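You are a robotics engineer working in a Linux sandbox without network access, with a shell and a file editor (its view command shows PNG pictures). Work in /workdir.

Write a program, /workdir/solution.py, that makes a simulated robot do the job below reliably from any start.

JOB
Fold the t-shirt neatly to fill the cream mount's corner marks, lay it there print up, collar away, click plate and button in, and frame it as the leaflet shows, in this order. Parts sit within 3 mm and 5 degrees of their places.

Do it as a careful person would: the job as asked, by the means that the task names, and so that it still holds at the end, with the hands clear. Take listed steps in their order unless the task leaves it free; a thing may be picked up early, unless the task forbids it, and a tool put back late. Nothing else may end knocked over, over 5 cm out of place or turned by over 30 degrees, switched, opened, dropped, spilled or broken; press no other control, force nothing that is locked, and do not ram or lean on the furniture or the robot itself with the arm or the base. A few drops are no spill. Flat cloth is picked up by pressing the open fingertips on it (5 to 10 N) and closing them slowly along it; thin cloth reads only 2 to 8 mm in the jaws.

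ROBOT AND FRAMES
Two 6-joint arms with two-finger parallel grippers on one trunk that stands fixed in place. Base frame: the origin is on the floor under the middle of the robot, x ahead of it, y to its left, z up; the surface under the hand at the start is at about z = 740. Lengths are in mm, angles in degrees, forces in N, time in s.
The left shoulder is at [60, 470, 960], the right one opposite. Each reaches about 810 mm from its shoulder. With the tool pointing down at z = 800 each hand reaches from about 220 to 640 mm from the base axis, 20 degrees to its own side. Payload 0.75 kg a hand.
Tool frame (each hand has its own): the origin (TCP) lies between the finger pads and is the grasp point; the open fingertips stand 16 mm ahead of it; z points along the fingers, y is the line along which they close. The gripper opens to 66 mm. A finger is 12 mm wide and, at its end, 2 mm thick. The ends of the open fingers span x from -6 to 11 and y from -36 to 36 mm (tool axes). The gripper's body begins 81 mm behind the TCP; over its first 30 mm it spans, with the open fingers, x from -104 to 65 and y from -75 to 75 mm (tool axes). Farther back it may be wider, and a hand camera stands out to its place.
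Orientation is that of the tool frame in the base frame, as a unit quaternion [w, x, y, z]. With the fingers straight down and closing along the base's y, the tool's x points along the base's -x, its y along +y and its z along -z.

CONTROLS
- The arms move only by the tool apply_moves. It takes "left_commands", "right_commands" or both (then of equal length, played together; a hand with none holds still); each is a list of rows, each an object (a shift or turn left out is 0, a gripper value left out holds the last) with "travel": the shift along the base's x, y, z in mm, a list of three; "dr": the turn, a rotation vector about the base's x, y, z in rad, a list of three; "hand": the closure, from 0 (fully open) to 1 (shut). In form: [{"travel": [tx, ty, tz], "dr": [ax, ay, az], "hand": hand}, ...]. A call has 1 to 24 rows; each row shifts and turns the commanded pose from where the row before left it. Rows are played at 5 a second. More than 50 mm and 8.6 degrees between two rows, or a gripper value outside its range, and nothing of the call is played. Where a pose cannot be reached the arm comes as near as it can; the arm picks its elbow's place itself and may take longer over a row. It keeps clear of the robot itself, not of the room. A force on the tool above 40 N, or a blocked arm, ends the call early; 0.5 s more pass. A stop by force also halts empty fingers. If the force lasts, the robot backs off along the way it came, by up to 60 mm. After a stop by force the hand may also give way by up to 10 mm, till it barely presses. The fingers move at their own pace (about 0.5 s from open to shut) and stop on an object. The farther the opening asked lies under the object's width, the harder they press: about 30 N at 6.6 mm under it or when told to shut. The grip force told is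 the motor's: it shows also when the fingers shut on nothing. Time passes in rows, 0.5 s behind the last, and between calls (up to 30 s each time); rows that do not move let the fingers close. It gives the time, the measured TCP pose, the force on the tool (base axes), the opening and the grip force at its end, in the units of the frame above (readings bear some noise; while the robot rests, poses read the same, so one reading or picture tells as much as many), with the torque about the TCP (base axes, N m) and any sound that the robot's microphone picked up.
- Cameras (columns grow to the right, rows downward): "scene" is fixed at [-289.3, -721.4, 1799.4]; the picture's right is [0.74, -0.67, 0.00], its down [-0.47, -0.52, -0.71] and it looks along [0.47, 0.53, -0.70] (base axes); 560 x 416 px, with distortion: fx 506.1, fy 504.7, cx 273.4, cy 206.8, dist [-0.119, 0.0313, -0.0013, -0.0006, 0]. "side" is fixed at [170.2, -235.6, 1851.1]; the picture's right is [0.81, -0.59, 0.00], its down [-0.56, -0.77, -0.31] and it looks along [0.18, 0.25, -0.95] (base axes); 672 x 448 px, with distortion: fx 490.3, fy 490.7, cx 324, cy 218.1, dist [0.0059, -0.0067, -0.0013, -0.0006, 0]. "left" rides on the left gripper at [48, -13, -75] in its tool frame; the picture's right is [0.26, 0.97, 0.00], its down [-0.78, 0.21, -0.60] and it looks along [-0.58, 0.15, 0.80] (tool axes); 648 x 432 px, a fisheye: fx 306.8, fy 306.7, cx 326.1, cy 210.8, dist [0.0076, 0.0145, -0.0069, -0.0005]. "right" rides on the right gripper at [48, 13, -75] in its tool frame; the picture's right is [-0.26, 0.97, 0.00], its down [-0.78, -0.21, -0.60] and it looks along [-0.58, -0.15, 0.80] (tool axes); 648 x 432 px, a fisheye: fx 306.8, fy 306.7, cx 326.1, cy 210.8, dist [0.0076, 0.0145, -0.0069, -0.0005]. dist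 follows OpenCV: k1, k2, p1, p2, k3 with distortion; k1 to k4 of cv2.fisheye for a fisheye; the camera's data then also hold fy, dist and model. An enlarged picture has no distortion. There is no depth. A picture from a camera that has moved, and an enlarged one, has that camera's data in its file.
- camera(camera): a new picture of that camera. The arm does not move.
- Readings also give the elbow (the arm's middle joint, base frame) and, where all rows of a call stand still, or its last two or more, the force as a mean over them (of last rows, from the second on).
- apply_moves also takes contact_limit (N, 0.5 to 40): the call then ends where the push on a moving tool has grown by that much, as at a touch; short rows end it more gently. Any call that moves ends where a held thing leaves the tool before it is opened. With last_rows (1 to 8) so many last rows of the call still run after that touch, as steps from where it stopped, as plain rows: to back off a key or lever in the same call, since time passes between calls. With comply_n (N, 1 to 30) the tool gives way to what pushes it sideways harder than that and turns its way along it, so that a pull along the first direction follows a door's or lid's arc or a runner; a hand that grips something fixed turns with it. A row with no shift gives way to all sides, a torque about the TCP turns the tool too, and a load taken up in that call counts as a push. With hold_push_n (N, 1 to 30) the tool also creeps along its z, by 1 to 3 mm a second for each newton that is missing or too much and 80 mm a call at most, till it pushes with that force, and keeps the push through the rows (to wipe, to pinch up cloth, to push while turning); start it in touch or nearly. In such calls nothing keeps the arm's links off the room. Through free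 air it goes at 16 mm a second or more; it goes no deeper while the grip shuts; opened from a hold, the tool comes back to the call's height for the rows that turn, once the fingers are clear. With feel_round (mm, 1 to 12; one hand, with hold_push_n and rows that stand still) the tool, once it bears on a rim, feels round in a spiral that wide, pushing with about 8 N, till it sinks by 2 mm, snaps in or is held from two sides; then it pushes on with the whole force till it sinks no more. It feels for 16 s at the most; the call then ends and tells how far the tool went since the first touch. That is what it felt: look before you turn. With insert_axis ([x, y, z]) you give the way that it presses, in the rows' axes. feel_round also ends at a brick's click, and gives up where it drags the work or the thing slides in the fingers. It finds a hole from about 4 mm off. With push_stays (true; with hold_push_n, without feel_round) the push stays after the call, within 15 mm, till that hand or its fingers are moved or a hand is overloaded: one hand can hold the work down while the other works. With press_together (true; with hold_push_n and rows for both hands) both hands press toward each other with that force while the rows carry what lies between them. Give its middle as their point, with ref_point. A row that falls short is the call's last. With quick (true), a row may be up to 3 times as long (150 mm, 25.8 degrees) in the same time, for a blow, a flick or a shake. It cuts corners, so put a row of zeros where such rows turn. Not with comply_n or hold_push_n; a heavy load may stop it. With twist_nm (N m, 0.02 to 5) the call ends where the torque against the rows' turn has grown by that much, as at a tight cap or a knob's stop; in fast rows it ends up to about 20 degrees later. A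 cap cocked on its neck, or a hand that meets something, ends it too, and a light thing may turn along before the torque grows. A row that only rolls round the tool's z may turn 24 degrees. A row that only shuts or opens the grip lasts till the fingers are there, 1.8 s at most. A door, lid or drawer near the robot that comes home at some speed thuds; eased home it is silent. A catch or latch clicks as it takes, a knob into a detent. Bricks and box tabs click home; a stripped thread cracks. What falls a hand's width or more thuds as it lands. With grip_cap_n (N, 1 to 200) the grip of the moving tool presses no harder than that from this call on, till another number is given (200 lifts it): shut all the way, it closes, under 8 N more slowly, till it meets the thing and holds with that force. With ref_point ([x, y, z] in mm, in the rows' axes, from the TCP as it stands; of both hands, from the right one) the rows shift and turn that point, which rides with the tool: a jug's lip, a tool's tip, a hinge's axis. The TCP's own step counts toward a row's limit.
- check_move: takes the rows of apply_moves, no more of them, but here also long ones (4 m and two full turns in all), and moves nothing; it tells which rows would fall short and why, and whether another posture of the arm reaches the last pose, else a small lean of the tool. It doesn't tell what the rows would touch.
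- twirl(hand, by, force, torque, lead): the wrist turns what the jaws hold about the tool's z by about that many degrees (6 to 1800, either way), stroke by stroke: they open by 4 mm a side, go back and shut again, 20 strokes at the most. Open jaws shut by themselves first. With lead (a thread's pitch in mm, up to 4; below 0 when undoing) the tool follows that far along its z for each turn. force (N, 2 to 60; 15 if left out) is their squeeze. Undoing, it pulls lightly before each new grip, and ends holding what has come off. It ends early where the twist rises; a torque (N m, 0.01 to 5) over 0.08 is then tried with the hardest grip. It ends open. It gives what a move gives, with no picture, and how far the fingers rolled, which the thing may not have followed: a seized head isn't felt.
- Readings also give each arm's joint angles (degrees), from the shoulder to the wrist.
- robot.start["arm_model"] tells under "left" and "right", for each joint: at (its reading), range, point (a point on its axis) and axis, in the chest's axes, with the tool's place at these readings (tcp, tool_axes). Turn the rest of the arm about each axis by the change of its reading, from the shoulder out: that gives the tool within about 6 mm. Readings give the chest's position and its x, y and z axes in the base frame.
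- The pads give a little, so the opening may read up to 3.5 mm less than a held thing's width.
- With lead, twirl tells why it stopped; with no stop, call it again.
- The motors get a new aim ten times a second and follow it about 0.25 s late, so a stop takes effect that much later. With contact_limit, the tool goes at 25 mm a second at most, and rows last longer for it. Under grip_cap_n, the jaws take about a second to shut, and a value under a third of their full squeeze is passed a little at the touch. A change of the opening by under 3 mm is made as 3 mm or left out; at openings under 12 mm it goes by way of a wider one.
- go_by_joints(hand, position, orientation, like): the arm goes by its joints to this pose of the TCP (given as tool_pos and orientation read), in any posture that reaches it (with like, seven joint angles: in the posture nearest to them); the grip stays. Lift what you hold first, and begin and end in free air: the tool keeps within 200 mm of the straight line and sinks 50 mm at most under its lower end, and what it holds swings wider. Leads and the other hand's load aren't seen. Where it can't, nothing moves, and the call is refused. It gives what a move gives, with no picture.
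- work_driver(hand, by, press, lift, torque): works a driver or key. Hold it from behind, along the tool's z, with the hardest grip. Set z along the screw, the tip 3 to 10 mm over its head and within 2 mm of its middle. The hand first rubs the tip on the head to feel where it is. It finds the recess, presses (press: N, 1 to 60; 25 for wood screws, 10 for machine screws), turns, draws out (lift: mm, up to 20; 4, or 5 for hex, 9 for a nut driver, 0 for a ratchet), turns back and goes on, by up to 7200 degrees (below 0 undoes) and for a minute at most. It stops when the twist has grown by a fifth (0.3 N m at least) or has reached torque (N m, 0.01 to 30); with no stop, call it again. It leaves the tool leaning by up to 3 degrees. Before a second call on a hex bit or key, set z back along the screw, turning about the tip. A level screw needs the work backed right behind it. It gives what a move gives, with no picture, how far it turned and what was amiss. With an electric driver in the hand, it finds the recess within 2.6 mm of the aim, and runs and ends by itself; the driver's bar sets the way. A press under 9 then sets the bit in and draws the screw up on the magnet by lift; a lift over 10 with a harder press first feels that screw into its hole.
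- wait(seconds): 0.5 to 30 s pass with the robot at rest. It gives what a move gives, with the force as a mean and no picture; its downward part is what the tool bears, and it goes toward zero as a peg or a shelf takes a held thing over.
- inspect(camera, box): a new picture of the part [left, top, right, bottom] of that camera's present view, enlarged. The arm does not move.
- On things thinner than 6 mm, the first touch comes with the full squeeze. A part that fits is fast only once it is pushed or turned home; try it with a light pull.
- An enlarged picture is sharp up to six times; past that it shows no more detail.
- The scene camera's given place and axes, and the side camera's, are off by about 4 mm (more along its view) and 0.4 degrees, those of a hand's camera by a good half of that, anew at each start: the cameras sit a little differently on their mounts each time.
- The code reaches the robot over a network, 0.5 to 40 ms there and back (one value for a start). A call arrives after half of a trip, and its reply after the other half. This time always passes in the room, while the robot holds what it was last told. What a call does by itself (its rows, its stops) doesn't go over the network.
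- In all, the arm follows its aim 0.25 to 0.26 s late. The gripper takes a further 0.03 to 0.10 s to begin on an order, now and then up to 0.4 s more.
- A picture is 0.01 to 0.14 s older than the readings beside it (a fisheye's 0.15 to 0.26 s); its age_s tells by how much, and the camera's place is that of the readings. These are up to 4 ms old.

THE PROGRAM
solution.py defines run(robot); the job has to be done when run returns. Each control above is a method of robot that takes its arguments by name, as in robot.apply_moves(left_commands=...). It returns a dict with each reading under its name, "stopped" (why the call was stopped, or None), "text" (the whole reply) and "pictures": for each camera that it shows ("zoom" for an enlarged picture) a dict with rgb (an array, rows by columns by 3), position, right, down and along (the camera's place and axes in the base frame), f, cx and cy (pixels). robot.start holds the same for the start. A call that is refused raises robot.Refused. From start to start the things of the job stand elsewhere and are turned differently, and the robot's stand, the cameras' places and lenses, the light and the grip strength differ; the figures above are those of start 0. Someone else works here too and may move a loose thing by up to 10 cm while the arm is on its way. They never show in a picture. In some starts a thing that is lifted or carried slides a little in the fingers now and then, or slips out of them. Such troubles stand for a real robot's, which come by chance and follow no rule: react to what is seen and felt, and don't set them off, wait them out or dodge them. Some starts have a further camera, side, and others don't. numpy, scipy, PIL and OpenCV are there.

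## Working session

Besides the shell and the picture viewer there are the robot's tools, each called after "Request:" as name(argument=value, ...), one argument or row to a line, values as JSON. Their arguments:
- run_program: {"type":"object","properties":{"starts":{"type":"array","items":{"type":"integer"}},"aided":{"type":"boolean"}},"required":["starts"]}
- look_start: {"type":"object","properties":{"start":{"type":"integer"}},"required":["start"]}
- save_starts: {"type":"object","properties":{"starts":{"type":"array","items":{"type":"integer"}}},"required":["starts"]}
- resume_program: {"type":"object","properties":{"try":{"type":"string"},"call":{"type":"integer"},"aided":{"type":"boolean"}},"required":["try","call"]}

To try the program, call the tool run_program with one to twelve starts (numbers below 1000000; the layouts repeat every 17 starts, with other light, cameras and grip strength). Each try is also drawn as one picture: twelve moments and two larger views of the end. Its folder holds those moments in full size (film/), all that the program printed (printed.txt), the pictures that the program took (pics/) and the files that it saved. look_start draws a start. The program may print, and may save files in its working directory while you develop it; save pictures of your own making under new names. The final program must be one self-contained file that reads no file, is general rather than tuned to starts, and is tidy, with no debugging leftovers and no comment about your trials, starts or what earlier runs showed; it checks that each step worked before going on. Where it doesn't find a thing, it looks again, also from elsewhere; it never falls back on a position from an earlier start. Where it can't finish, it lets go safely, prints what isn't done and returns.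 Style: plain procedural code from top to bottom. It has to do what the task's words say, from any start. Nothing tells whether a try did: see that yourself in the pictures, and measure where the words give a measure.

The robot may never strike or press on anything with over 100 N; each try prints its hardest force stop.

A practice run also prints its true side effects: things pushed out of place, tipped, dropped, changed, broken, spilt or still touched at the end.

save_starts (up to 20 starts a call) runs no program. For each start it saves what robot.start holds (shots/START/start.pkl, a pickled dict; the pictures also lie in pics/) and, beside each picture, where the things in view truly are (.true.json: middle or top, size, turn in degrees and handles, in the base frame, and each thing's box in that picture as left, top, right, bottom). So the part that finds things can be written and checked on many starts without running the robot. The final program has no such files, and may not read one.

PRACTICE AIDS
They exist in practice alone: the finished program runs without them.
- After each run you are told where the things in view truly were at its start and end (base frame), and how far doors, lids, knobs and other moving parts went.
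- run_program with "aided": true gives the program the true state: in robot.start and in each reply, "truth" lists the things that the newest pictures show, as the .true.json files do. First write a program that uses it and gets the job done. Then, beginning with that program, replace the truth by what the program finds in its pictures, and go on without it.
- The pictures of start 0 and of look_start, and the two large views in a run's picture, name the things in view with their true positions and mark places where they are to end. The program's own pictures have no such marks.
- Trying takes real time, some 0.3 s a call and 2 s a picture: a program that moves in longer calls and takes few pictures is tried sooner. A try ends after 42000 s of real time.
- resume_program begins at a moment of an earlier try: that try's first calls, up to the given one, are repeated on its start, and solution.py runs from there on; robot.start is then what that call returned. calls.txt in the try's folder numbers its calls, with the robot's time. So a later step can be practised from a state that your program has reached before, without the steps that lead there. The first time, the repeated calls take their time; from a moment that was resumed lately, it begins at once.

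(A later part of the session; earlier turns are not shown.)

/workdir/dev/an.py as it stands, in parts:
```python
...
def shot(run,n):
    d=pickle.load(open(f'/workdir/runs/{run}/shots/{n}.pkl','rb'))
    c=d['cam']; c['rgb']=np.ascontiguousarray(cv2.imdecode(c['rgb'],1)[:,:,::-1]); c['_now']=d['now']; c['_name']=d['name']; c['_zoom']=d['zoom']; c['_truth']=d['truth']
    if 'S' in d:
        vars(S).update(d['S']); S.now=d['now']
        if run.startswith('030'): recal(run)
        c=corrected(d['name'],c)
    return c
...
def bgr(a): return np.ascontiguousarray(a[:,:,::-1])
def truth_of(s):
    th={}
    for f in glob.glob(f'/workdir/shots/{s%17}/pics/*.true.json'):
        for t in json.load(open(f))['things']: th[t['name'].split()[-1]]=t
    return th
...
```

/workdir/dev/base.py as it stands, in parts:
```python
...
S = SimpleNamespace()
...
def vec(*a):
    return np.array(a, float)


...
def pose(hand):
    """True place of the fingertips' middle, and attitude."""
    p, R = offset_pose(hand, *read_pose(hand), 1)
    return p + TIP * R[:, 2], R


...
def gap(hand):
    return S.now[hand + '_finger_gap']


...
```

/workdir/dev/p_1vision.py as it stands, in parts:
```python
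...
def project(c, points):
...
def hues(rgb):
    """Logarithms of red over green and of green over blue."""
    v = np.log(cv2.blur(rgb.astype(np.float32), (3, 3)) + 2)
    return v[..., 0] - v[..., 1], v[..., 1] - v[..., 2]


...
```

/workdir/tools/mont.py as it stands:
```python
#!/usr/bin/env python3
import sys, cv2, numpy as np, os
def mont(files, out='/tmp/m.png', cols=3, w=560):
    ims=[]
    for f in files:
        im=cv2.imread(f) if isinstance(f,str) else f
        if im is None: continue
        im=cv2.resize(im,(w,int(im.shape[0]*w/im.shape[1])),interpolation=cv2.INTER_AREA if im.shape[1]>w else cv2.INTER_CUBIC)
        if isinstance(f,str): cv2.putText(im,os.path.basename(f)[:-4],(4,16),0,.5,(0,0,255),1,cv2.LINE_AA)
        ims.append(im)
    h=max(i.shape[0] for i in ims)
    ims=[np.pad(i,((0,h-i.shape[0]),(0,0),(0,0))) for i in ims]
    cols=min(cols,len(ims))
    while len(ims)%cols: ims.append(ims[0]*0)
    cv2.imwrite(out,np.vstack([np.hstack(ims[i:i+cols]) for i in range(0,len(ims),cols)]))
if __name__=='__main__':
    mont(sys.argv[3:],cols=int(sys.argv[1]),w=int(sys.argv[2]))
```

```bash
cd /workdir; cat > /tmp/a.py <<'E'
exec(open('/workdir/dev/an.py').read())
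np.set_printoptions(precision=2)
def table_hue(c):
    rgb=c['rgb'][::4,::4]
    red,warm=hues(rgb); ok=(rgb[...,1]>50)&(rgb.max(-1)<240)
    g=ok&(warm-red>0.2)&(red<-0.05)&(warm-0.7*red<0.45)
    return np.median(red[g]),np.median(warm[g]),np.median(rgb[...,1][g]),g.mean()
for run in ('045_start303','045_start292','045_start290'):
    ns=sorted(int(os.path.basename(f)[:-4]) for f in glob.glob(f'/workdir/runs/{run}/shots/*.pkl'))
    out={}
    for n in ns:
        c=shot(run,n); out.setdefault((c['_name'],c['_zoom']),[]).append(table_hue(c))
    for k,v in out.items():
        v=np.array(v); v=v[v[:,3]>0.1]
        if len(v): print(run,k,len(v),'red',np.percentile(v[:,0],[0,50,100]),'warm',np.percentile(v[:,1],[0,50,100]),'G',np.percentile(v[:,2],[0,50,100]))
rows=pickle.load(open('/tmp/rows.pkl','rb'))
print(sorted([(round(float(r[2]),2),round(float(r[3]),2),r[0],r[1]) for r in rows])[:8])
E
python3 /tmp/a.py
```

```text
045_start303 ('side', False) 1 red [-0.26 -0.26 -0.26] warm [0.13 0.13 0.13] G [105. 105. 105.]
045_start303 ('side', True) 1 red [-0.26 -0.26 -0.26] warm [0.13 0.13 0.13] G [112. 112. 112.]
045_start303 ('scene', True) 1 red [-0.29 -0.29 -0.29] warm [0.11 0.11 0.11] G [127. 127. 127.]
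045_start303 ('right', False) 6 red [-0.45 -0.45 -0.44] warm [-0. -0.  0.] G [151. 155. 160.]
045_start292 ('side', False) 4 red [-0.24 -0.23 -0.23] warm [0.11 0.11 0.12] G [131. 131. 132.]
045_start292 ('side', True) 30 red [-0.24 -0.23 -0.22] warm [0.11 0.11 0.12] G [122.  132.5 138. ]
045_start292 ('scene', True) 7 red [-0.19 -0.19 -0.19] warm [0.13 0.13 0.13] G [136. 143. 146.]
045_start292 ('right', False) 18 red [-0.21 -0.2  -0.2 ] warm [0.15 0.15 0.16] G [144. 161. 172.]
045_start292 ('left', False) 3 red [-0.17 -0.17 -0.16] warm [0.15 0.15 0.16] G [135. 151. 153.]
045_start292 ('right', True) 13 red [-0.22 -0.21 -0.2 ] warm [0.15 0.17 0.17] G [ 84. 103. 120.]
045_start290 ('side', False) 2 red [-0.16 -0.16 -0.16] warm [0.17 0.17 0.17] G [118. 118. 118.]
045_start290 ('side', True) 26 red [-0.17 -0.16 -0.16] warm [0.16 0.16 0.17] G [113. 124. 126.]
045_start290 ('scene', True) 7 red [-0.21 -0.2  -0.2 ] warm [0.16 0.17 0.17] G [116. 122. 123.]
045_start290 ('right', False) 42 red [-0.17 -0.16 -0.14] warm [0.19 0.21 0.21] G [112. 131. 148.]
045_start290 ('left', False) 3 red [-0.19 -0.19 -0.19] warm [0.16 0.16 0.16] G [141. 150. 160.]
045_start290 ('right', True) 32 red [-0.17 -0.16 -0.14] warm [0.2  0.22 0.23] G [ 70.   78.5 121. ]
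[(-0.44, -0.0, '045_start303', 'right'), (-0.32, 0.06, '2', 'right'), (-0.29, 0.09, '045_start303', 'left'), (-0.29, 0.09, '13', 'left'), (-0.28, 0.11, '038_start278', 'scene'), (-0.28, 0.11, '045_start294', 'scene'), (-0.28, 0.11, '045_start303', 'scene'), (-0.28, 0.12, '034_start246', 'scene')]
```

```bash
cd /workdir; cat > /tmp/a.py <<'E'
exec(open('/workdir/dev/an.py').read())
run='045_start297'
ims=[]
for n in (53,54,68,69):
    c=shot(run,n); im=bgr(c['rgb'])
    t=[t for t in c['_truth'] if 'button' in t['name']]
    print(n,t and {k:t[0][k] for k in t[0] if k not in ('box',)})
    tip,R=pose('right'); print('tip',tip,'gap',gap('right'))
    for s in (1,-1):
        u=project(c,tip+R@vec(8.7,s*(gap('right')/2+1),0)); cv2.circle(im,(int(u[0]),int(u[1])),3,(0,0,255),1)
    ims.append(im)
print(S.mount,S.lens_error,np.degrees(S.arm_error['right'][:6]),S.arm_error['right'][6:])
mont(ims,cols=2,w=648)
E
python3 /tmp/a.py; cat runs/045_start297/printed.txt; ls runs/045_start297/film
```

```text
53 {'name': 'keepsake button', 'centre': [318.0, -117.0, 748.0], 'size': [24.0, 24.0, 17.0], 'yaw': 48.0, 'tilt': 0, 'foot_top_z': [740.0, 757.0]}
tip [ 313.7 -127.5  816.8] gap 39.0
54 {'name': 'keepsake button', 'centre': [318.0, -117.0, 748.0], 'size': [24.0, 24.0, 17.0], 'yaw': 48.0, 'tilt': 0, 'foot_top_z': [740.0, 757.0]}
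tip [ 313.7 -127.5  816.8] gap 39.0
68 {'name': 'keepsake button', 'centre': [292.0, -113.0, 748.0], 'size': [24.0, 24.0, 17.0], 'yaw': 56.0, 'tilt': 31, 'foot_top_z': [733.0, 762.0]}
tip [ 282.9 -117.3  817.6] gap 41.7
69 {'name': 'keepsake button', 'centre': [292.0, -113.0, 747.0], 'size': [24.0, 24.0, 17.0], 'yaw': 56.0, 'tilt': 31, 'foot_top_z': [733.0, 762.0]}
tip [ 282.9 -117.3  817.6] gap 41.7
[ 462.1 -500.3  749. ] {'scene': array([ 1.9,  2.6, -1. ,  0. , -0. ,  0. ]), 'right': array([ 0.6,  1. , -3. ,  0. , -0. , -0. ]), 'left': array([ 0.9, -1.2, -1.5, -0. ,  0. , -0. ]), 'side': array([ 0.9, -1.1,  1. , -0. ,  0. ,  0. ])} [ 0.  -0.   0.1 -1.  -1.9  0.3] [-4.  -0.4  0. ]
Not done: fold the shirt, lay it on the mount, click the plate in, click the button in, set the frame (the button could not be put aside).
00_0s.png
01_14s.png
02_22s.png
03_32s.png
04_46s.png
05_59s.png
06_64s.png
07_78s.png
08_90s.png
09_102s.png
10_108s.png
11_119s.png
```

View /tmp/m.png

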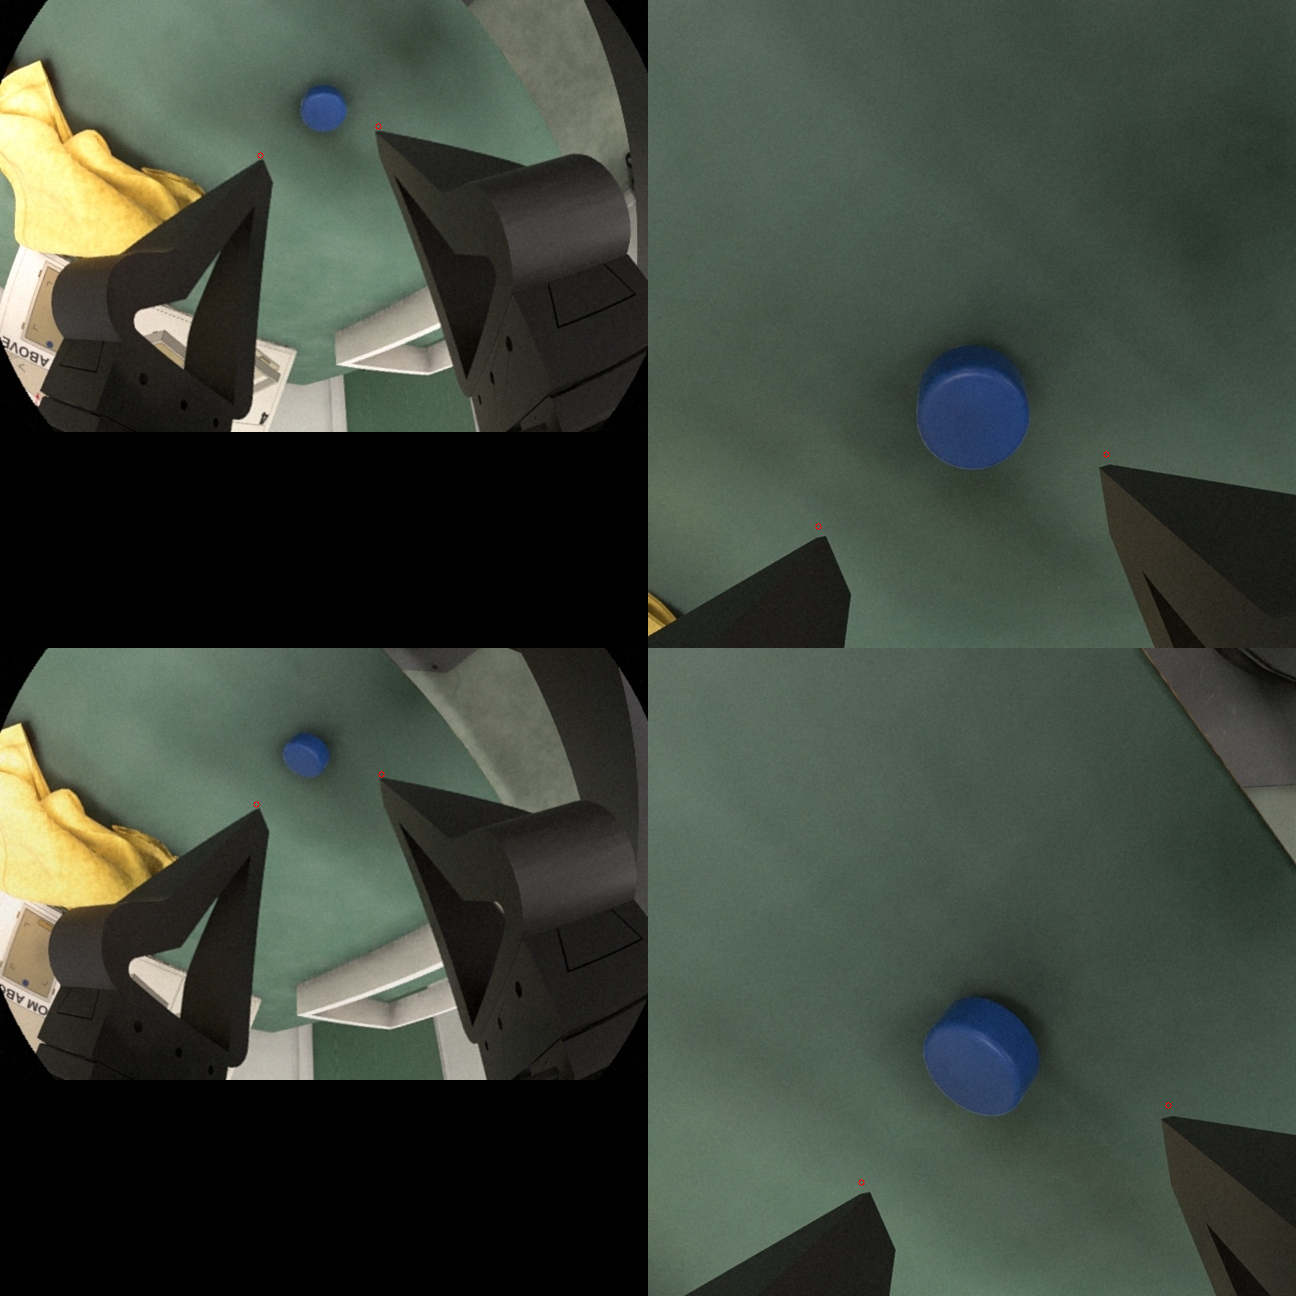

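```bash
cd /workdir; for d in runs/045_*; do echo $d $(grep '^#' $d/log.txt | tail -1 | sed -E 's/^(#[0-9]+).*real [^ ]*\/([0-9]+).*t=([0-9.]+).*/\1 real \2 t \3/') $(stat -c %y $d/solution.py | cut -c12-19) $(stat -c %y $d/log.txt | cut -c12-19); done; python3 - <<'E'
exec(open('/workdir/dev/an.py').read())
for s in range(17):
    t=truth_of(s); M=None
    k=[k for k in t]
    if s==0: print(t['holder'],k)
    print(s,t['holder']['centre'],t['holder'].get('yaw'),'plate',t['plate']['centre'] if 'plate' in t else None,t.get('plate',{}).get('yaw'),t.get('plate',{}).get('tilt'),'button',t.get('button',{}).get('centre'),t.get('button',{}).get('tilt'),'shirt',t['t-shirt']['centre'],'frame',t['frame']['centre'],t['frame']['yaw'])
E
awk '/^#/{split($0,a,"real "); split(a[2],b,"/"); if(b[1]>40) print}' runs/045_start292/log.txt | cut -c1-150
```

```text
runs/045_start289 #150 real 2130 t 214.2 10:08:15 10:43:46
runs/045_start290 #355 real 2501 t 390.7 10:08:14 10:49:56
runs/045_start291 #455 real 3036 t 535.9 10:08:13 10:58:50
runs/045_start292 #277 inspect {'camera': 'scene', 'box': [115, 188, 357, 404]} real 0.5/2462 10:07:01 10:48:04
runs/045_start293 #137 real 623 t 151.2 10:08:14 10:18:38
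runs/045_start294 #162 real 710 t 172.4 10:07:58 10:19:50
runs/045_start297 #116 real 354 t 119.5 10:08:14 10:14:09
runs/045_start298 #68 real 818 t 95.9 10:07:01 10:20:40
runs/045_start301 #292 real 2408 t 337.7 10:07:01 10:47:10
runs/045_start302 #944 real 5919 t 957.1 10:07:01 11:45:41
runs/045_start303 #19 real 63 t 28.7 10:06:57 10:08:00
runs/045_start304 #196 real 2641 t 257.1 10:06:50 10:50:52
{'name': 'peg holder', 'centre': [233.0, -252.0, 744.0], 'size': [160.0, 24.0, 9.0], 'yaw': -90.0, 'tilt': 0, 'foot_top_z': [740.0, 749.0], 'box': [18, -55, 142, 41]} ['t-shirt', 'frame', 'plate', 'button', 'holder']
0 [233.0, -252.0, 744.0] -90.0 plate [308.0, -364.0, 749.0] -121.0 3 button [310.0, -100.0, 748.0] 0 shirt [451.0, 34.0, 763.0] frame [417.0, 362.0, 764.0] -8.0
1 [333.0, -253.0, 744.0] -90.0 plate [593.0, -114.0, 748.0] -100.0 0 button [363.0, -365.0, 748.0] 0 shirt [513.0, 73.0, 763.0] frame [546.0, 376.0, 764.0] -80.0
2 [333.0, -353.0, 744.0] -90.0 plate [317.0, -222.0, 748.0] 51.0 0 button [371.0, -127.0, 748.0] 0 shirt [536.0, 28.0, 763.0] frame [466.0, 253.0, 764.0] -93.0
3 [283.0, -203.0, 744.0] -90.0 plate [396.0, -79.0, 749.0] 90.0 3 button [275.0, -337.0, 748.0] 0 shirt [463.0, 123.0, 763.0] frame [541.0, 405.0, 764.0] -4.0
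4 [333.0, -453.0, 744.0] -90.0 plate [473.0, -260.0, 748.0] -100.0 0 button [317.0, -188.0, 748.0] 0 shirt [513.0, -127.0, 763.0] frame [529.0, 120.0, 764.0] 92.0
5 [283.0, -303.0, 744.0] -90.0 plate [409.0, -146.0, 747.0] -103.0 38 button [318.0, -327.0, 748.0] 33 shirt [470.0, -33.0, 763.0] frame [450.0, 294.0, 764.0] 5.0
6 [283.0, -303.0, 744.0] -90.0 plate [336.0, -92.0, 748.0] -62.0 0 button [340.0, -168.0, 748.0] 0 shirt [481.0, -27.0, 763.0] frame [407.0, 307.0, 764.0] 6.0
7 [283.0, -302.0, 744.0] -90.0 plate [329.0, -140.0, 748.0] -120.0 0 button [292.0, -430.0, 748.0] 0 shirt [507.0, -26.0, 763.0] frame [484.0, 311.0, 764.0] -67.0
8 [283.0, -503.0, 744.0] -90.0 plate [401.0, -323.0, 748.0] 39.0 1 button [318.0, -117.0, 748.0] 0 shirt [471.0, -216.0, 763.0] frame [428.0, 134.0, 764.0] 101.0
9 [333.0, -253.0, 744.0] -90.0 plate [387.0, -53.0, 748.0] -170.0 0 button [286.0, -380.0, 748.0] 0 shirt [558.0, 34.0, 763.0] frame [482.0, 337.0, 764.0] 70.0
10 [333.0, -252.0, 744.0] -90.0 plate [371.0, -115.0, 748.0] 132.0 0 button [515.0, -98.0, 748.0] 0 shirt [513.0, 73.0, 763.0] frame [546.0, 341.0, 764.0] -75.0
11 [333.0, -253.0, 744.0] -90.0 plate [546.0, -117.0, 748.0] 103.0 0 button [343.0, -137.0, 748.0] 0 shirt [513.0, 73.0, 763.0] frame [545.0, 365.0, 764.0] 120.0
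12 [283.0, -202.0, 744.0] -90.0 plate [543.0, -59.0, 748.0] 2.0 0 button [302.0, -327.0, 748.0] 0 shirt [463.0, 123.0, 763.0] frame [491.0, 406.0, 764.0] 97.0
13 [283.0, -303.0, 744.0] -90.0 plate [362.0, -185.0, 748.0] -11.0 0 button [306.0, -74.0, 748.0] 0 shirt [463.0, 23.0, 763.0] frame [461.0, 260.0, 764.0] -87.0
14 [383.0, -403.0, 744.0] -90.0 plate [393.0, -148.0, 748.0] 61.0 0 button [359.0, -270.0, 748.0] 0 shirt [555.0, -116.0, 763.0] frame [553.0, 200.0, 764.0] -2.0
15 [283.0, -303.0, 744.0] -90.0 plate [286.0, -33.0, 748.0] -102.0 0 button [300.0, -129.0, 748.0] 0 shirt [501.0, -27.0, 763.0] frame [515.0, 319.0, 764.0] -91.0
16 [333.0, -252.0, 744.0] -90.0 plate [515.0, -100.0, 748.0] 8.0 0 button [336.0, -375.0, 748.0] 0 shirt [513.0, 73.0, 763.0] frame [556.0, 330.0, 764.0] 105.0
#53 apply_moves {'left_commands': 10} real 48.1/197 t=60.7 | l [382, 74, 741] e[-0.0, -1.1, 0.3] F[-4, 4, 11] g2.6
#56 apply_moves {'right_commands': 20} real 97.4/341 t=67.7 | r [513, 79, 798] e[-2.1, -0.3, -2.8] F[-13, -12, 5] g37.0
#58 apply_moves {'right_commands': 9} real 68.7/425 t=71.9 | r [512, 82, 764] e[1.4, -1.3, -1.6] F[-13, -14, 5] g2.2
#61 apply_moves {'left_commands': 24, 'right_commands': 24} real 142.6/590 t=78.4 | l [382, 161, 843] e[115.0, -2.1, 91.5] F[1, -2, 4] g2.4 | r [378, 
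#78 apply_moves {'left_commands': 12, 'right_commands': 12} real 52.4/944 t=103.3 | l [468, 40, 758] e[-1.2, -0.2, 0.2] F[-7, 7, 2] g3.2 | r [260, 78,
#83 apply_moves {'left_commands': 10, 'right_commands': 10} real 52.9/1046 t=116.2 | l [256, -52, 742] e[0.6, -2.2, 0.7] F[-5, 10, 9] g2.4 | r [474, -
#85 apply_moves {'left_commands': 8, 'right_commands': 8} real 79.2/1145 t=119.5 | l [252, -5, 756] e[4.1, 2.7, -1.6] F[2, -3, 3] g2.3 | r [470, 29, 7
#86 apply_moves {'left_commands': 4, 'right_commands': 4} real 123.2/1268 t=125.7 | l [247, -2, 789] e[-1.6, -0.5, 0.8] F[4, -13, -5] g22.3 | r [466, 
#92 apply_moves {'left_commands': 10, 'right_commands': 10} real 50.5/1392 t=139.0 | l [562, 86, 744] e[-0.5, -1.5, -0.7] F[-3, 1, 11] g2.3 | r [562, 
#94 apply_moves {'left_commands': 16, 'right_commands': 16} real 66.7/1479 t=143.6 | l [332, 108, 811] e[56.9, -0.5, 49.3] F[-2, 2, -1] g2.2 | r [334,
#100 apply_moves {'right_commands': 10} real 55.8/1607 t=156.8 | r [409, 49, 746] e[-1.9, 2.5, -0.2] F[2, 3, 12] g3.8
#102 apply_moves {'right_commands': 24} real 130.9/1759 t=163.1 | r [465, -250, 774] e[88.2, -50.7, 15.4] F[11, 6, -5] g3.8
#103 apply_moves {'right_commands': 8} real 56.4/1816 t=165.2 | r [379, -201, 764] e[2.8, -1.4, 4.7] F[2, 1, 4] g3.7
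#109 apply_moves {'right_commands': 12} real 72.2/1950 t=177.6 | r [459, -197, 759] e[-1.8, 2.2, -1.5] F[5, 6, 1] g63.6
```

```bash
cd /workdir; tools/o 45 findlaid,foldin,findpacket z-60,400,-200,200 8 2.0 289,290,291,292,301,302,304 >/dev/null; tools/g 45 '^(flat|edges|packet|laid|pinch|scoop|hem|caught)' 29[0-2] | cut -c1-200
```

```text
== 045_start290
pinch [(left, ([429.8, 26.2, 741. ]), ([ 0.6, 0.6, -0.2]), 8, 2.5)]
scoop (8, 14, 766, 38) [0.4 1.7 3.8] 2.8
hem 2.5 2.8
caught (([-2.3, -5.2, 5. ]), ([ 53.7, 7.8, -69. ]), ([-11. , 4.5, -8. ]))
flat [271.1 -6. 745. ] 1.6 87180 [ 2. 5.3 13.3] [[123, 126, 130, 154, 132], [125, 129, 127, 154, 116]]
pinch [(left, ([494.9, 138.4, 741. ]), ([-2.9, -3.5, 1.5]), 10, 4.0), (right, ([289.6, 102.2, 743.4]), ([ 1.2, -0.3, 2. ]), 9, 5.0)]
edges {left: (225, np.float64(138.6)), right: (np.float64(15.6), np.float64(106.4))} [[62, 61, 59, 60, 58], [122, 127, 127, 154, 114]]
pinch [(right, ([ 502.7, -135. , 741. ]), ([-1.2, 3.8, 1.8]), 13, 4.3), (left, ([ 288.9, -120.4, 743.4]), ([ 1.1, -0.3, -0. ]), 12, 3.1)]
edges {right: (225, np.float64(136.3)), left: (np.float64(9.6), np.float64(111.3))} [[45, 49, 53, 57, 57], [67, 64, 62, 64, 65]]
pinch [(left, ([588.4, 47.3, 746.6]), ([-1.4, -3.4, -0.3]), 7, 4.3), (right, ([591.4, -49.1, 746.6]), ([-0.9, 2.9, 0.6]), 9, 4.0)]
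packet [-10.9 -16.9 -0. ] yaw 1.7 size 183 152 fill 0.8
pinch [(right, ([428.5, -15. , 744. ]), ([1.5, 5.2, 5.5]), 13, 4.7)]
packet [9.2 2.1 0. ] yaw -5.7 size 190 149 fill 0.7
laid ([[-87.0, -50.0], [96.0, -75.0], [108.0, 33.0], [-64.0, 64.0]], ([ 41.1, -16.8, 22. ]), 790.0)
packet [ 2.9 0.2 -0. ] yaw -1.0 size 190 150 fill 0.7
laid ([[-77.0, 56.0], [-89.0, -60.0], [96.0, -70.0], [99.0, 39.0]], ([ 36.1, -17.8, 21. ]), 787.0)
Not done: click the button in, set the frame (the button did not click in).
== 045_start291
pinch [(left, ([445.2, 3.5, 741.9]), ([-0.1, -3.7, 3.2]), 13, 2.5)]
scoop (8, 14, 766, 38) [ 4.4 -1.3 -0.1] 2.2
hem 2.5 2.2
caught (([-7.4, -4.4, -2.6]), ([ 53.6, -6.4, -64.6]), ([-16.7, 3.5, -7.1]))
flat [276.2 9.9 745. ] -1.4 88951 [ 1.7 4.7 13.7] [[125, 130, 132, 155, 126], [126, 130, 130, 160, 124]]
pinch [(left, ([297.6, 119.2, 741. ]), ([ 2. , -4.4, 2.7]), 14, 2.2)]
edges {left: (np.float64(15.8), np.float64(109.7))} [[78, 98, 131, 153, 109], [124, 127, 126, 159, 107]]
pinch [(left, ([522.2, 136.2, 741. ]), ([ 1.4, -3.6, 5. ]), 12, 3.9)]
edges {left: (240, np.float64(132.8))} [[78, 85, 75, 67, 62], [123, 127, 126, 159, 104]]
pinch [(right, ([285.4, -98. , 741. ]), ([ 4.1, -0.1, 2.9]), 12, 2.0)]
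edges {right: (np.float64(8.7), np.float64(107.5))} [[67, 78, 72, 63, 55], [85, 95, 140, 157, 82]]
pinch [(right, ([ 515.9, -131.4, 741. ]), ([ 0.7, -0.7, 2. ]), 14, 2.8)]
edges {right: (240, np.float64(136.3))} [[67, 77, 69, 60, 53], [110, 85, 80, 82, 61]]
pinch [(right, ([290.8, -93.2, 741. ]), ([2. , 2.5, 2.8]), 13, 2.2)]
edges {right: (14, np.float64(102.6))} [[62, 73, 67, 61, 54], [73, 77, 80, 81, 60]]
pinch [(left, ([595.9, 43.1, 747. ]), ([-0.6, -4.4, 2.8]), 10, 2.5), (right, ([593.7, -43.3, 746.9]), ([-1.3, 3.8, -0. ]), 10, 2.2)]
packet [-46.7 -8.8 0. ] yaw -2.1 size 249 168 fill 0.7
pinch [(right, ([431.2, -1.4, 744.6]), ([-2.2, 0.9, -0.2]), 13, 3.4)]
packet [-31.2 8.3 -0. ] yaw 3.0 size 183 163 fill 0.8
laid ([[-121.0, 73.0], [-116.0, -65.0], [62.0, -42.0], [48.0, 85.0]], ([16.4, 11.7, 12. ]), 799.0)
packet [-15.2 4.7 0. ] yaw 6.2 size 179 170 fill 0.8
laid ([[-106.0, 69.0], [-97.0, -71.0], [78.0, -50.0], [61.0, 85.0]], ([38.4, 6.7, 11. ]), 800.0)
packet [-10.7 3.2 0. ] yaw 5.7 size 178 170 fill 0.8
laid ([[-102.0, 67.0], [-92.0, -72.0], [83.0, -53.0], [65.0, 84.0]], ([43.4, 4.7, 10. ]), 800.0)
Not done: click the button in, set the frame (the button did not click in).
== 045_start292
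pinch [(left, ([381.9, 75.4, 741. ]), ([-0. , -1.1, 0.3]), 11, 2.6)]
scoop (8, 14, 766, 38) [ 1.4 -1.3 -1.6] 2.2
hem 2.5 2.2
caught (([-5.5, 0.2, -0.7]), ([ 47.5, 10.2, -66.7]), ([-11.1, 4.6, -9. ]))
flat [244.4 43. 745. ] 0.7 88252 [ 2. 7.2 10.1] [[123, 128, 129, 161, 131], [129, 130, 130, 157, 119]]
pinch [(left, ([470.6, 194.2, 741. ]), ([ 0.1, -0.2, 0.7]), 14, 3.2), (right, ([267.6, 158.7, 744.3]), ([-0.9, 2.9, 6.4]), 2, 1.7)]
edges {left: (225, np.float64(149.2)), right: (np.float64(22.4), np.float64(109.2))} [[81, 74, 69, 63, 59], [112, 116, 120, 159, 103]]
pinch [(right, ([473.8, -83.3, 741. ]), ([ 0.2, -0.1, 0.2]), 12, 3.7), (left, ([255.9, -50. , 741. ]), ([ 0.6, -2.2, 0.7]), 9, 2.4)]
edges {right: (225, np.float64(129.8)), left: (np.float64(7.3), np.float64(93.1))} [[68, 65, 61, 57, 53], [56, 56, 58, 63, 65]]
pinch [(left, ([562.5, 87.5, 744.8]), ([-0.5, -1.5, -0.7]), 11, 2.3), (right, ([563.5, -5. , 747. ]), ([-1.3, 0.3, -0.9]), 6, 1.2)]
packet [-1.9 15. -0. ] yaw -12.1 size 185 178 fill 0.7
pinch [(right, ([411.4, 46.6, 745.8]), ([-1.9, 2.5, -0.2]), 12, 3.8)]
packet [2.2 5.4 0. ] yaw -2.3 size 182 182 fill 0.7
laid ([[-89.0, -59.0], [81.0, -45.0], [78.0, 84.0], [-87.0, 55.0]], ([ 43.9, -31.9, 23. ]), 795.0)
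packet [ 0.3 3.3 -0. ] yaw -1.7 size 183 182 fill 0.7
laid ([[-90.0, -63.0], [35.0, -87.0], [74.0, 83.0], [-91.0, 52.0]], ([ 41.9, -32.9, 23. ]), 795.0)
Done.
```

View /tmp/m.png

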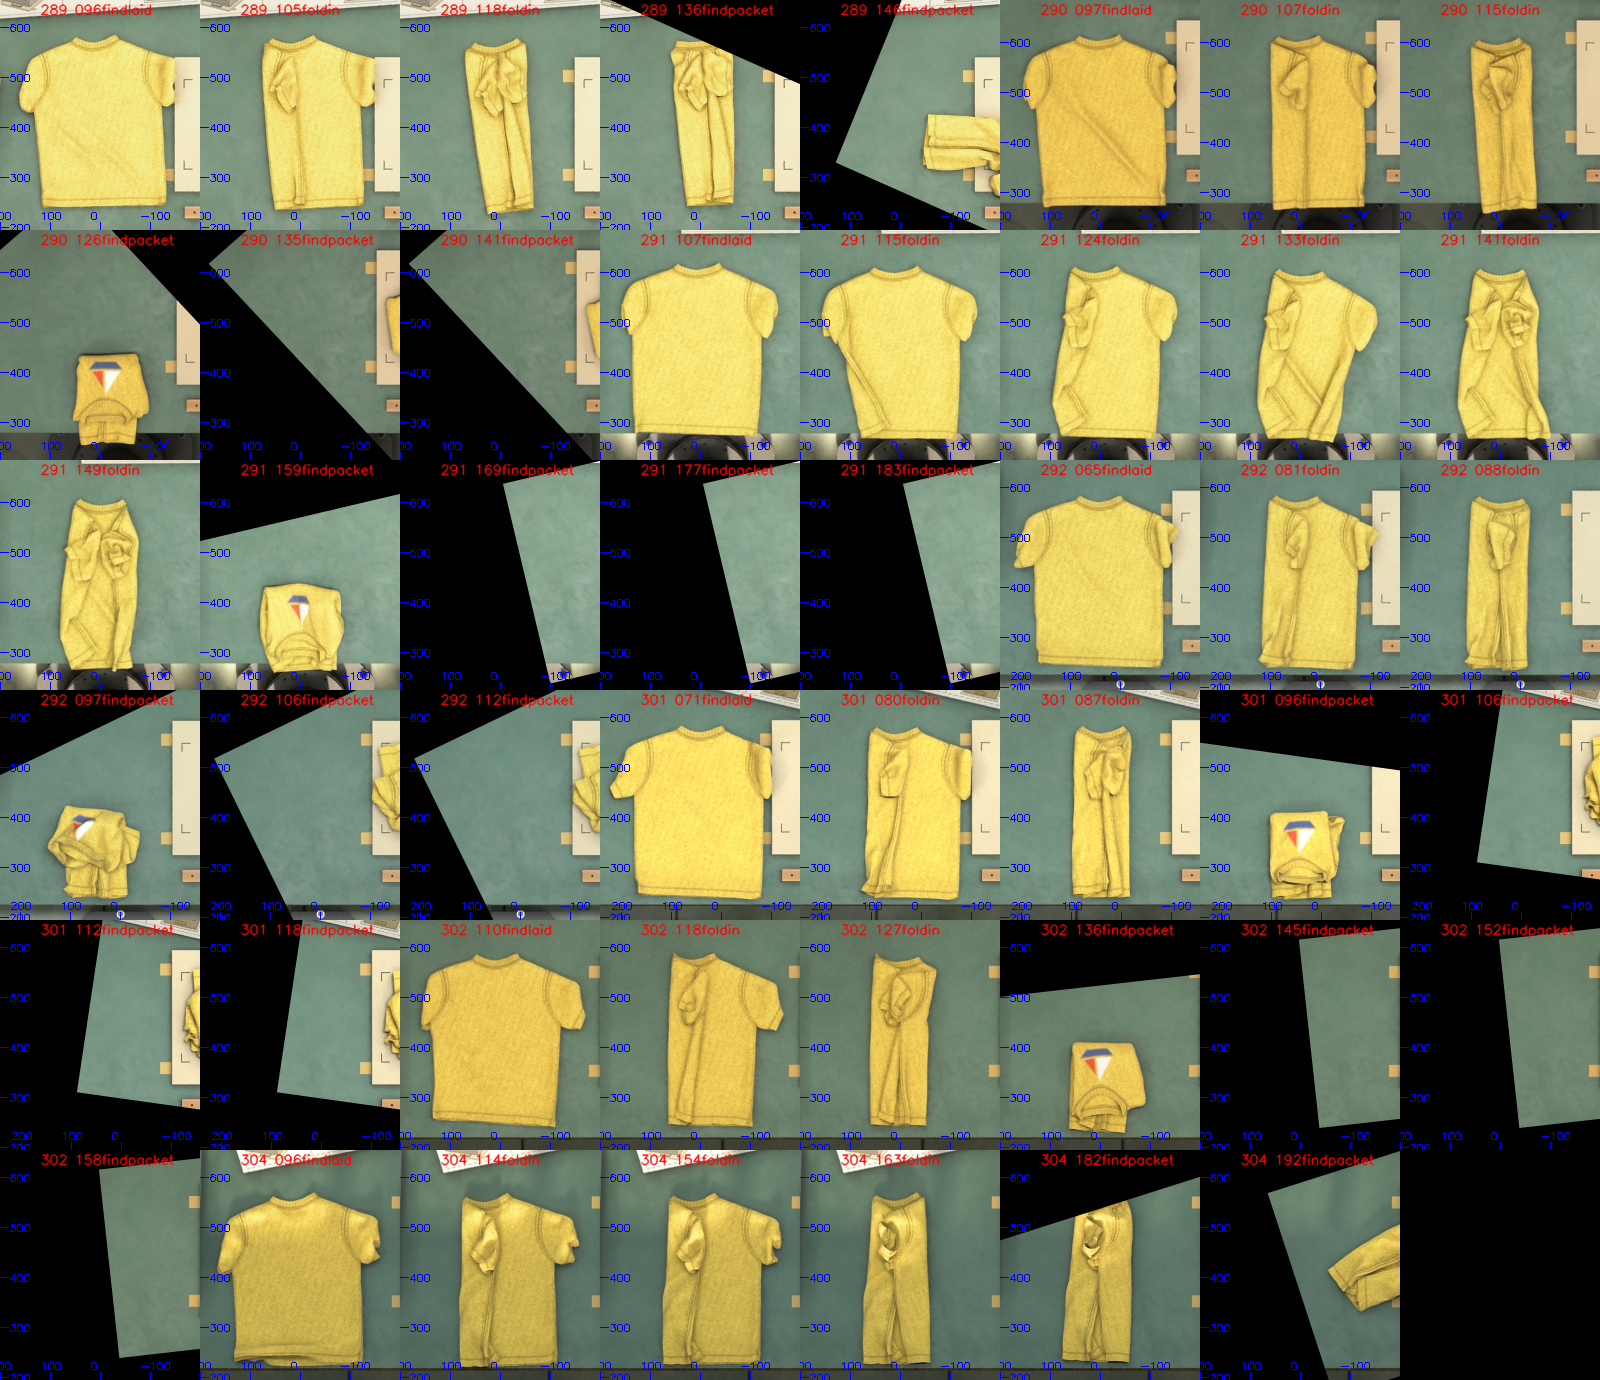

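```bash
cd /workdir; ls runs/038_start274 | grep v_; ls runs/045_start290 | grep oblique; tools/v 45 oblique 6 260 >/dev/null; cp /tmp/m.png /tmp/m1.png; for r in 36 37 38; do ls runs/0${r}_*/ | grep v_ | sed -E 's/v_[0-9]+_//' | sort | uniq -c | tr '\n' ' '; echo; done; tail -n 32 runs/038_start274/solution.py | cut -c1-220
```

```text
v_032_gripped.png
v_044_plate.png
v_053_plate.png
v_067_button.png
v_076_button.png
v_084_heap.png
v_096_held.png
v_101_flat.png
v_108_fold.png
v_117_fold.png
v_125_fold.png
v_133_fold.png
v_142_packet.png
v_143_packets.png
v_151_towed.png
v_154_laid.png
v_155_laids.png
v_136_oblique.png
v_142_oblique.png
     14 button.png       7 flat.png       3 fold1.png       3 fold2.png       3 fold3.png       3 fold4.png       9 gripped.png      11 heap.png       1 hung.png       2 laid.png       2 laids.png       2 packet.png       2 packets.png      21 plate.png       1 towed.png 

     17 button.png       6 flat.png      26 fold.png       6 gripped.png      13 heap.png       7 held.png       6 laid.png       6 laids.png       6 packet.png       6 packets.png      24 plate.png       6 towed.png 
        for h, (tip, R, g, _) in st.items():
            q = angles(h, tip - TIP * R[:, 2], R)
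            if h not in told and not (q[6] > -1 and 12 < q[4] < 125 and abs(q[5]) < 173 and abs(q[3]) < 100 and q[2] < 172): say('UNREACHABLE', h, i, tip, q); told.add(h)
        both = [(st.get(h) or (*S.aim[h], S.opening[h]))[:3] for h in HANDS]
        if norm(both[0][0] - both[1][0]) < 330:
            d = cKDTree(body_points(*both[0])).query(body_points(*both[1]))[0].min()
            if d < worst: worst, k = d, i
    if worst < 22: say('CLOSE', round(worst), 'row', k)
    return steps
def run(r):
    global V
    dev_begin(r); i=[0,1,2,3,4,6,7,9,12,13,14,15].index(start_no()%17)
    sc=[(25,10,10,769,40,-17),(0,12,12,764,40,-17),(25,12,12,763,40,-17),(0,9,9,766,34,-107),(40,6,14,770,36,-17)]
    V=dict(push=7,scoops=[sc[[0,1,2,3,4,0,2,1,3,4,0,2][i]],(25,14,14,759,44,-17),(0,14,14,755,44,-17)],open=24,
       sleeve=[(235,14,0,0),(188,10,4,0),(245,24,0,10),(222,12,0,10)][i%4],arc=[.33,.45][i//4%2],
       s=314,inset=9,shoulder=26,land=345,taut=3,low=22,yaw=[35,140,90][i%3],apart=[20,28,30][i%3],height=125,pointed=1,tow=30,lead=8,grab=36)
    say(V)
    try:
        calibrate(); heap=clear_way()
        if not take_hem(heap): raise Stuck('hem')
        snap('held',aim_of('right'),150); t=S.truth['t-shirt']; off=vec(*t['own_corners'])-tip_of('right'); say('caught',off[0],off[3])
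        if norm(off[0])>30 or norm(off[3])<25: raise Stuck('wrong scoop')
        lay_out(); s=find_laid('flat')
        if np.percentile(s.misses,90)>15: raise Stuck('not flat')
        fold_sides(s)
        fold_in_half(s)
        p=find_packet('packet',on_shirt(s,85,0,755),0); shirt(); snap('packets',p.middle,150,'scene'); tow_to_mount(p)
        find_packet('laid',on_mount(0,0,760),0); snap('laids',S.mount,160,'scene'); shirt()
    except Stuck as e: say('STUCK',e)
    except Exception:
        import traceback; say('CRASH',traceback.format_exc())
    done()
```

View /tmp/m1.png

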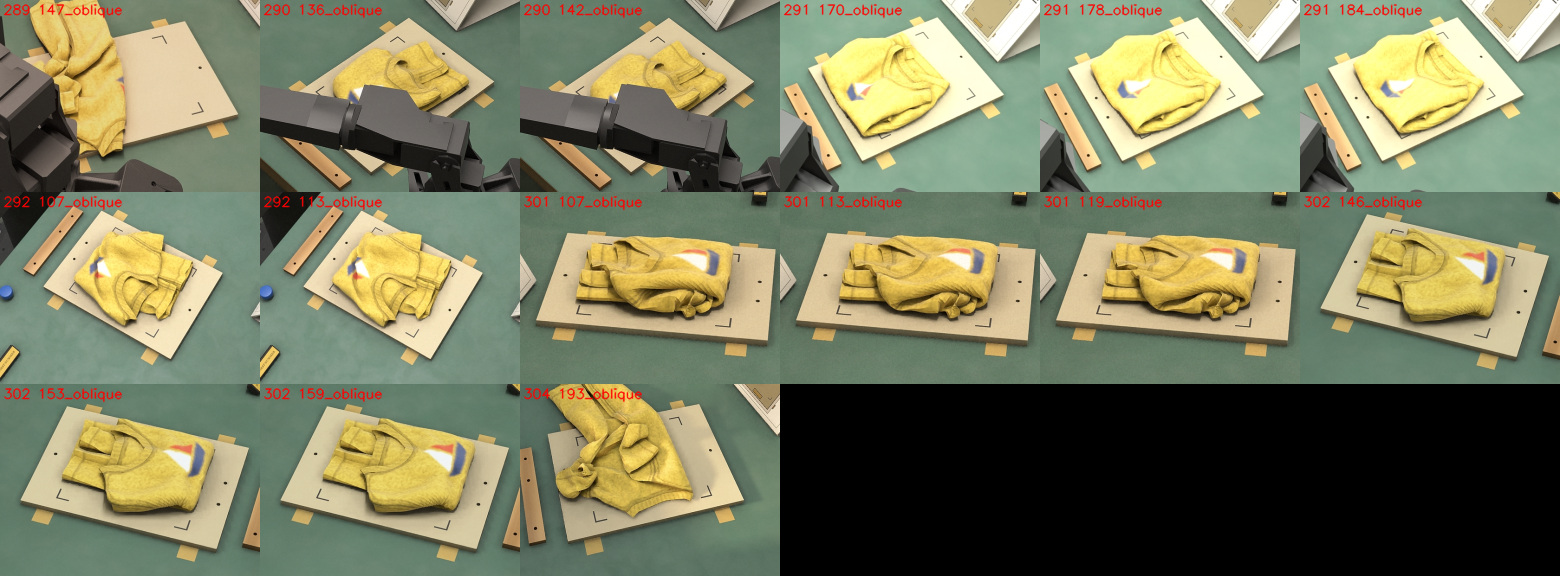

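```bash
cd /workdir; tools/v 38 laid,laids 6 260 >/dev/null; tools/g 38 '^(shirt|laid|packet|\{)' | grep -v '^{' | cut -c1-220 | head -40
```

```text
== 038_start272
packet [-24.4 -6. -0. ] yaw -9.5 size 162 170 fill 0.8
shirt {centre: [308.0, -14.0, 755.0], own_corners: [[232.0, -36.0, 749.0], [254.0, 53.0, 750.0], [302.0, 22.0, 751.0], [296.0, -10.0, 744.0]], neck: [289.0, -4.0, 778.0],
laid [ 7.1 -9.1 0. ] yaw -10.9 size 179 173 fill 0.8
shirt {centre: [406.0, -249.0, 762.0], own_corners: [[484.0, -230.0, 756.0], [457.0, -322.0, 759.0], [410.0, -284.0, 760.0], [415.0, -253.0, 754.0]], neck: [481.0, -271.0
== 038_start273
== 038_start274
packet [-7.8 15.8 0. ] yaw -4.3 size 175 160 fill 0.9
shirt {centre: [359.0, 24.0, 754.0], own_corners: [[287.0, -4.0, 748.0], [299.0, 80.0, 751.0], [351.0, 93.0, 750.0], [344.0, -6.0, 757.0]], neck: [273.0, 31.0, 749.0], li
laid [ 0.2 3.7 -0. ] yaw 3.9 size 174 158 fill 0.8
shirt {centre: [501.0, -340.0, 762.0], own_corners: [[568.0, -302.0, 756.0], [573.0, -388.0, 760.0], [518.0, -409.0, 760.0], [512.0, -309.0, 765.0]], neck: [587.0, -335.0
== 038_start275
== 038_start276
packet [ 3.5 10.9 -0. ] yaw -2.4 size 170 155 fill 0.9
shirt {centre: [379.0, -3.0, 755.0], own_corners: [[289.0, -54.0, 747.0], [288.0, 41.0, 753.0], [394.0, 52.0, 751.0], [388.0, -79.0, 757.0]], neck: [307.0, 15.0, 746.0], 
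laid [ 1.4 9.5 -0. ] yaw 4.2 size 174 156 fill 0.9
shirt {centre: [502.0, -440.0, 763.0], own_corners: [[585.0, -380.0, 756.0], [601.0, -472.0, 762.0], [491.0, -498.0, 761.0], [482.0, -363.0, 763.0]], neck: [571.0, -455.0
== 038_start278
== 038_start279
packet [-17.7 3.4 0. ] yaw -9.0 size 147 164 fill 0.9
shirt {centre: [310.0, 4.0, 756.0], own_corners: [[262.0, -14.0, 747.0], [264.0, 54.0, 747.0], [304.0, 72.0, 753.0], [306.0, 6.0, 745.0]], neck: [290.0, 1.0, 773.0], lies
laid [-4.3 1.6 -0. ] yaw -3.8 size 147 163 fill 0.9
shirt {centre: [458.0, -293.0, 764.0], own_corners: [[510.0, -275.0, 756.0], [511.0, -344.0, 758.0], [469.0, -363.0, 761.0], [464.0, -294.0, 754.0]], neck: [479.0, -291.0
== 038_start281
== 038_start284
== 038_start285
packet [-19.2 -11.6 0. ] yaw -6.3 size 158 167 fill 0.9
shirt {centre: [321.0, -3.0, 756.0], own_corners: [[230.0, -46.0, 748.0], [261.0, 29.0, 748.0], [340.0, 58.0, 750.0], [349.0, -13.0, 745.0]], neck: [283.0, 14.0, 782.0], 
laid [ 8. -1. 0.] yaw 0.0 size 172 162 fill 0.8
shirt {centre: [455.0, -299.0, 763.0], own_corners: [[545.0, -248.0, 756.0], [518.0, -326.0, 757.0], [439.0, -361.0, 759.0], [428.0, -290.0, 754.0]], neck: [537.0, -324.0
== 038_start286
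== 038_start287
packet [-6.8 6.6 0. ] yaw -1.6 size 171 175 fill 0.8
shirt {centre: [325.0, 16.0, 755.0], own_corners: [[247.0, -8.0, 747.0], [263.0, 66.0, 748.0], [346.0, 95.0, 766.0], [304.0, 16.0, 745.0]], neck: [247.0, 27.0, 752.0], li
laid [-2.9 -4.7 0. ] yaw -0.7 size 171 174 fill 0.8
shirt {centre: [447.0, -298.0, 763.0], own_corners: [[526.0, -280.0, 755.0], [513.0, -351.0, 759.0], [426.0, -379.0, 776.0], [466.0, -301.0, 754.0]], neck: [524.0, -311.0
```

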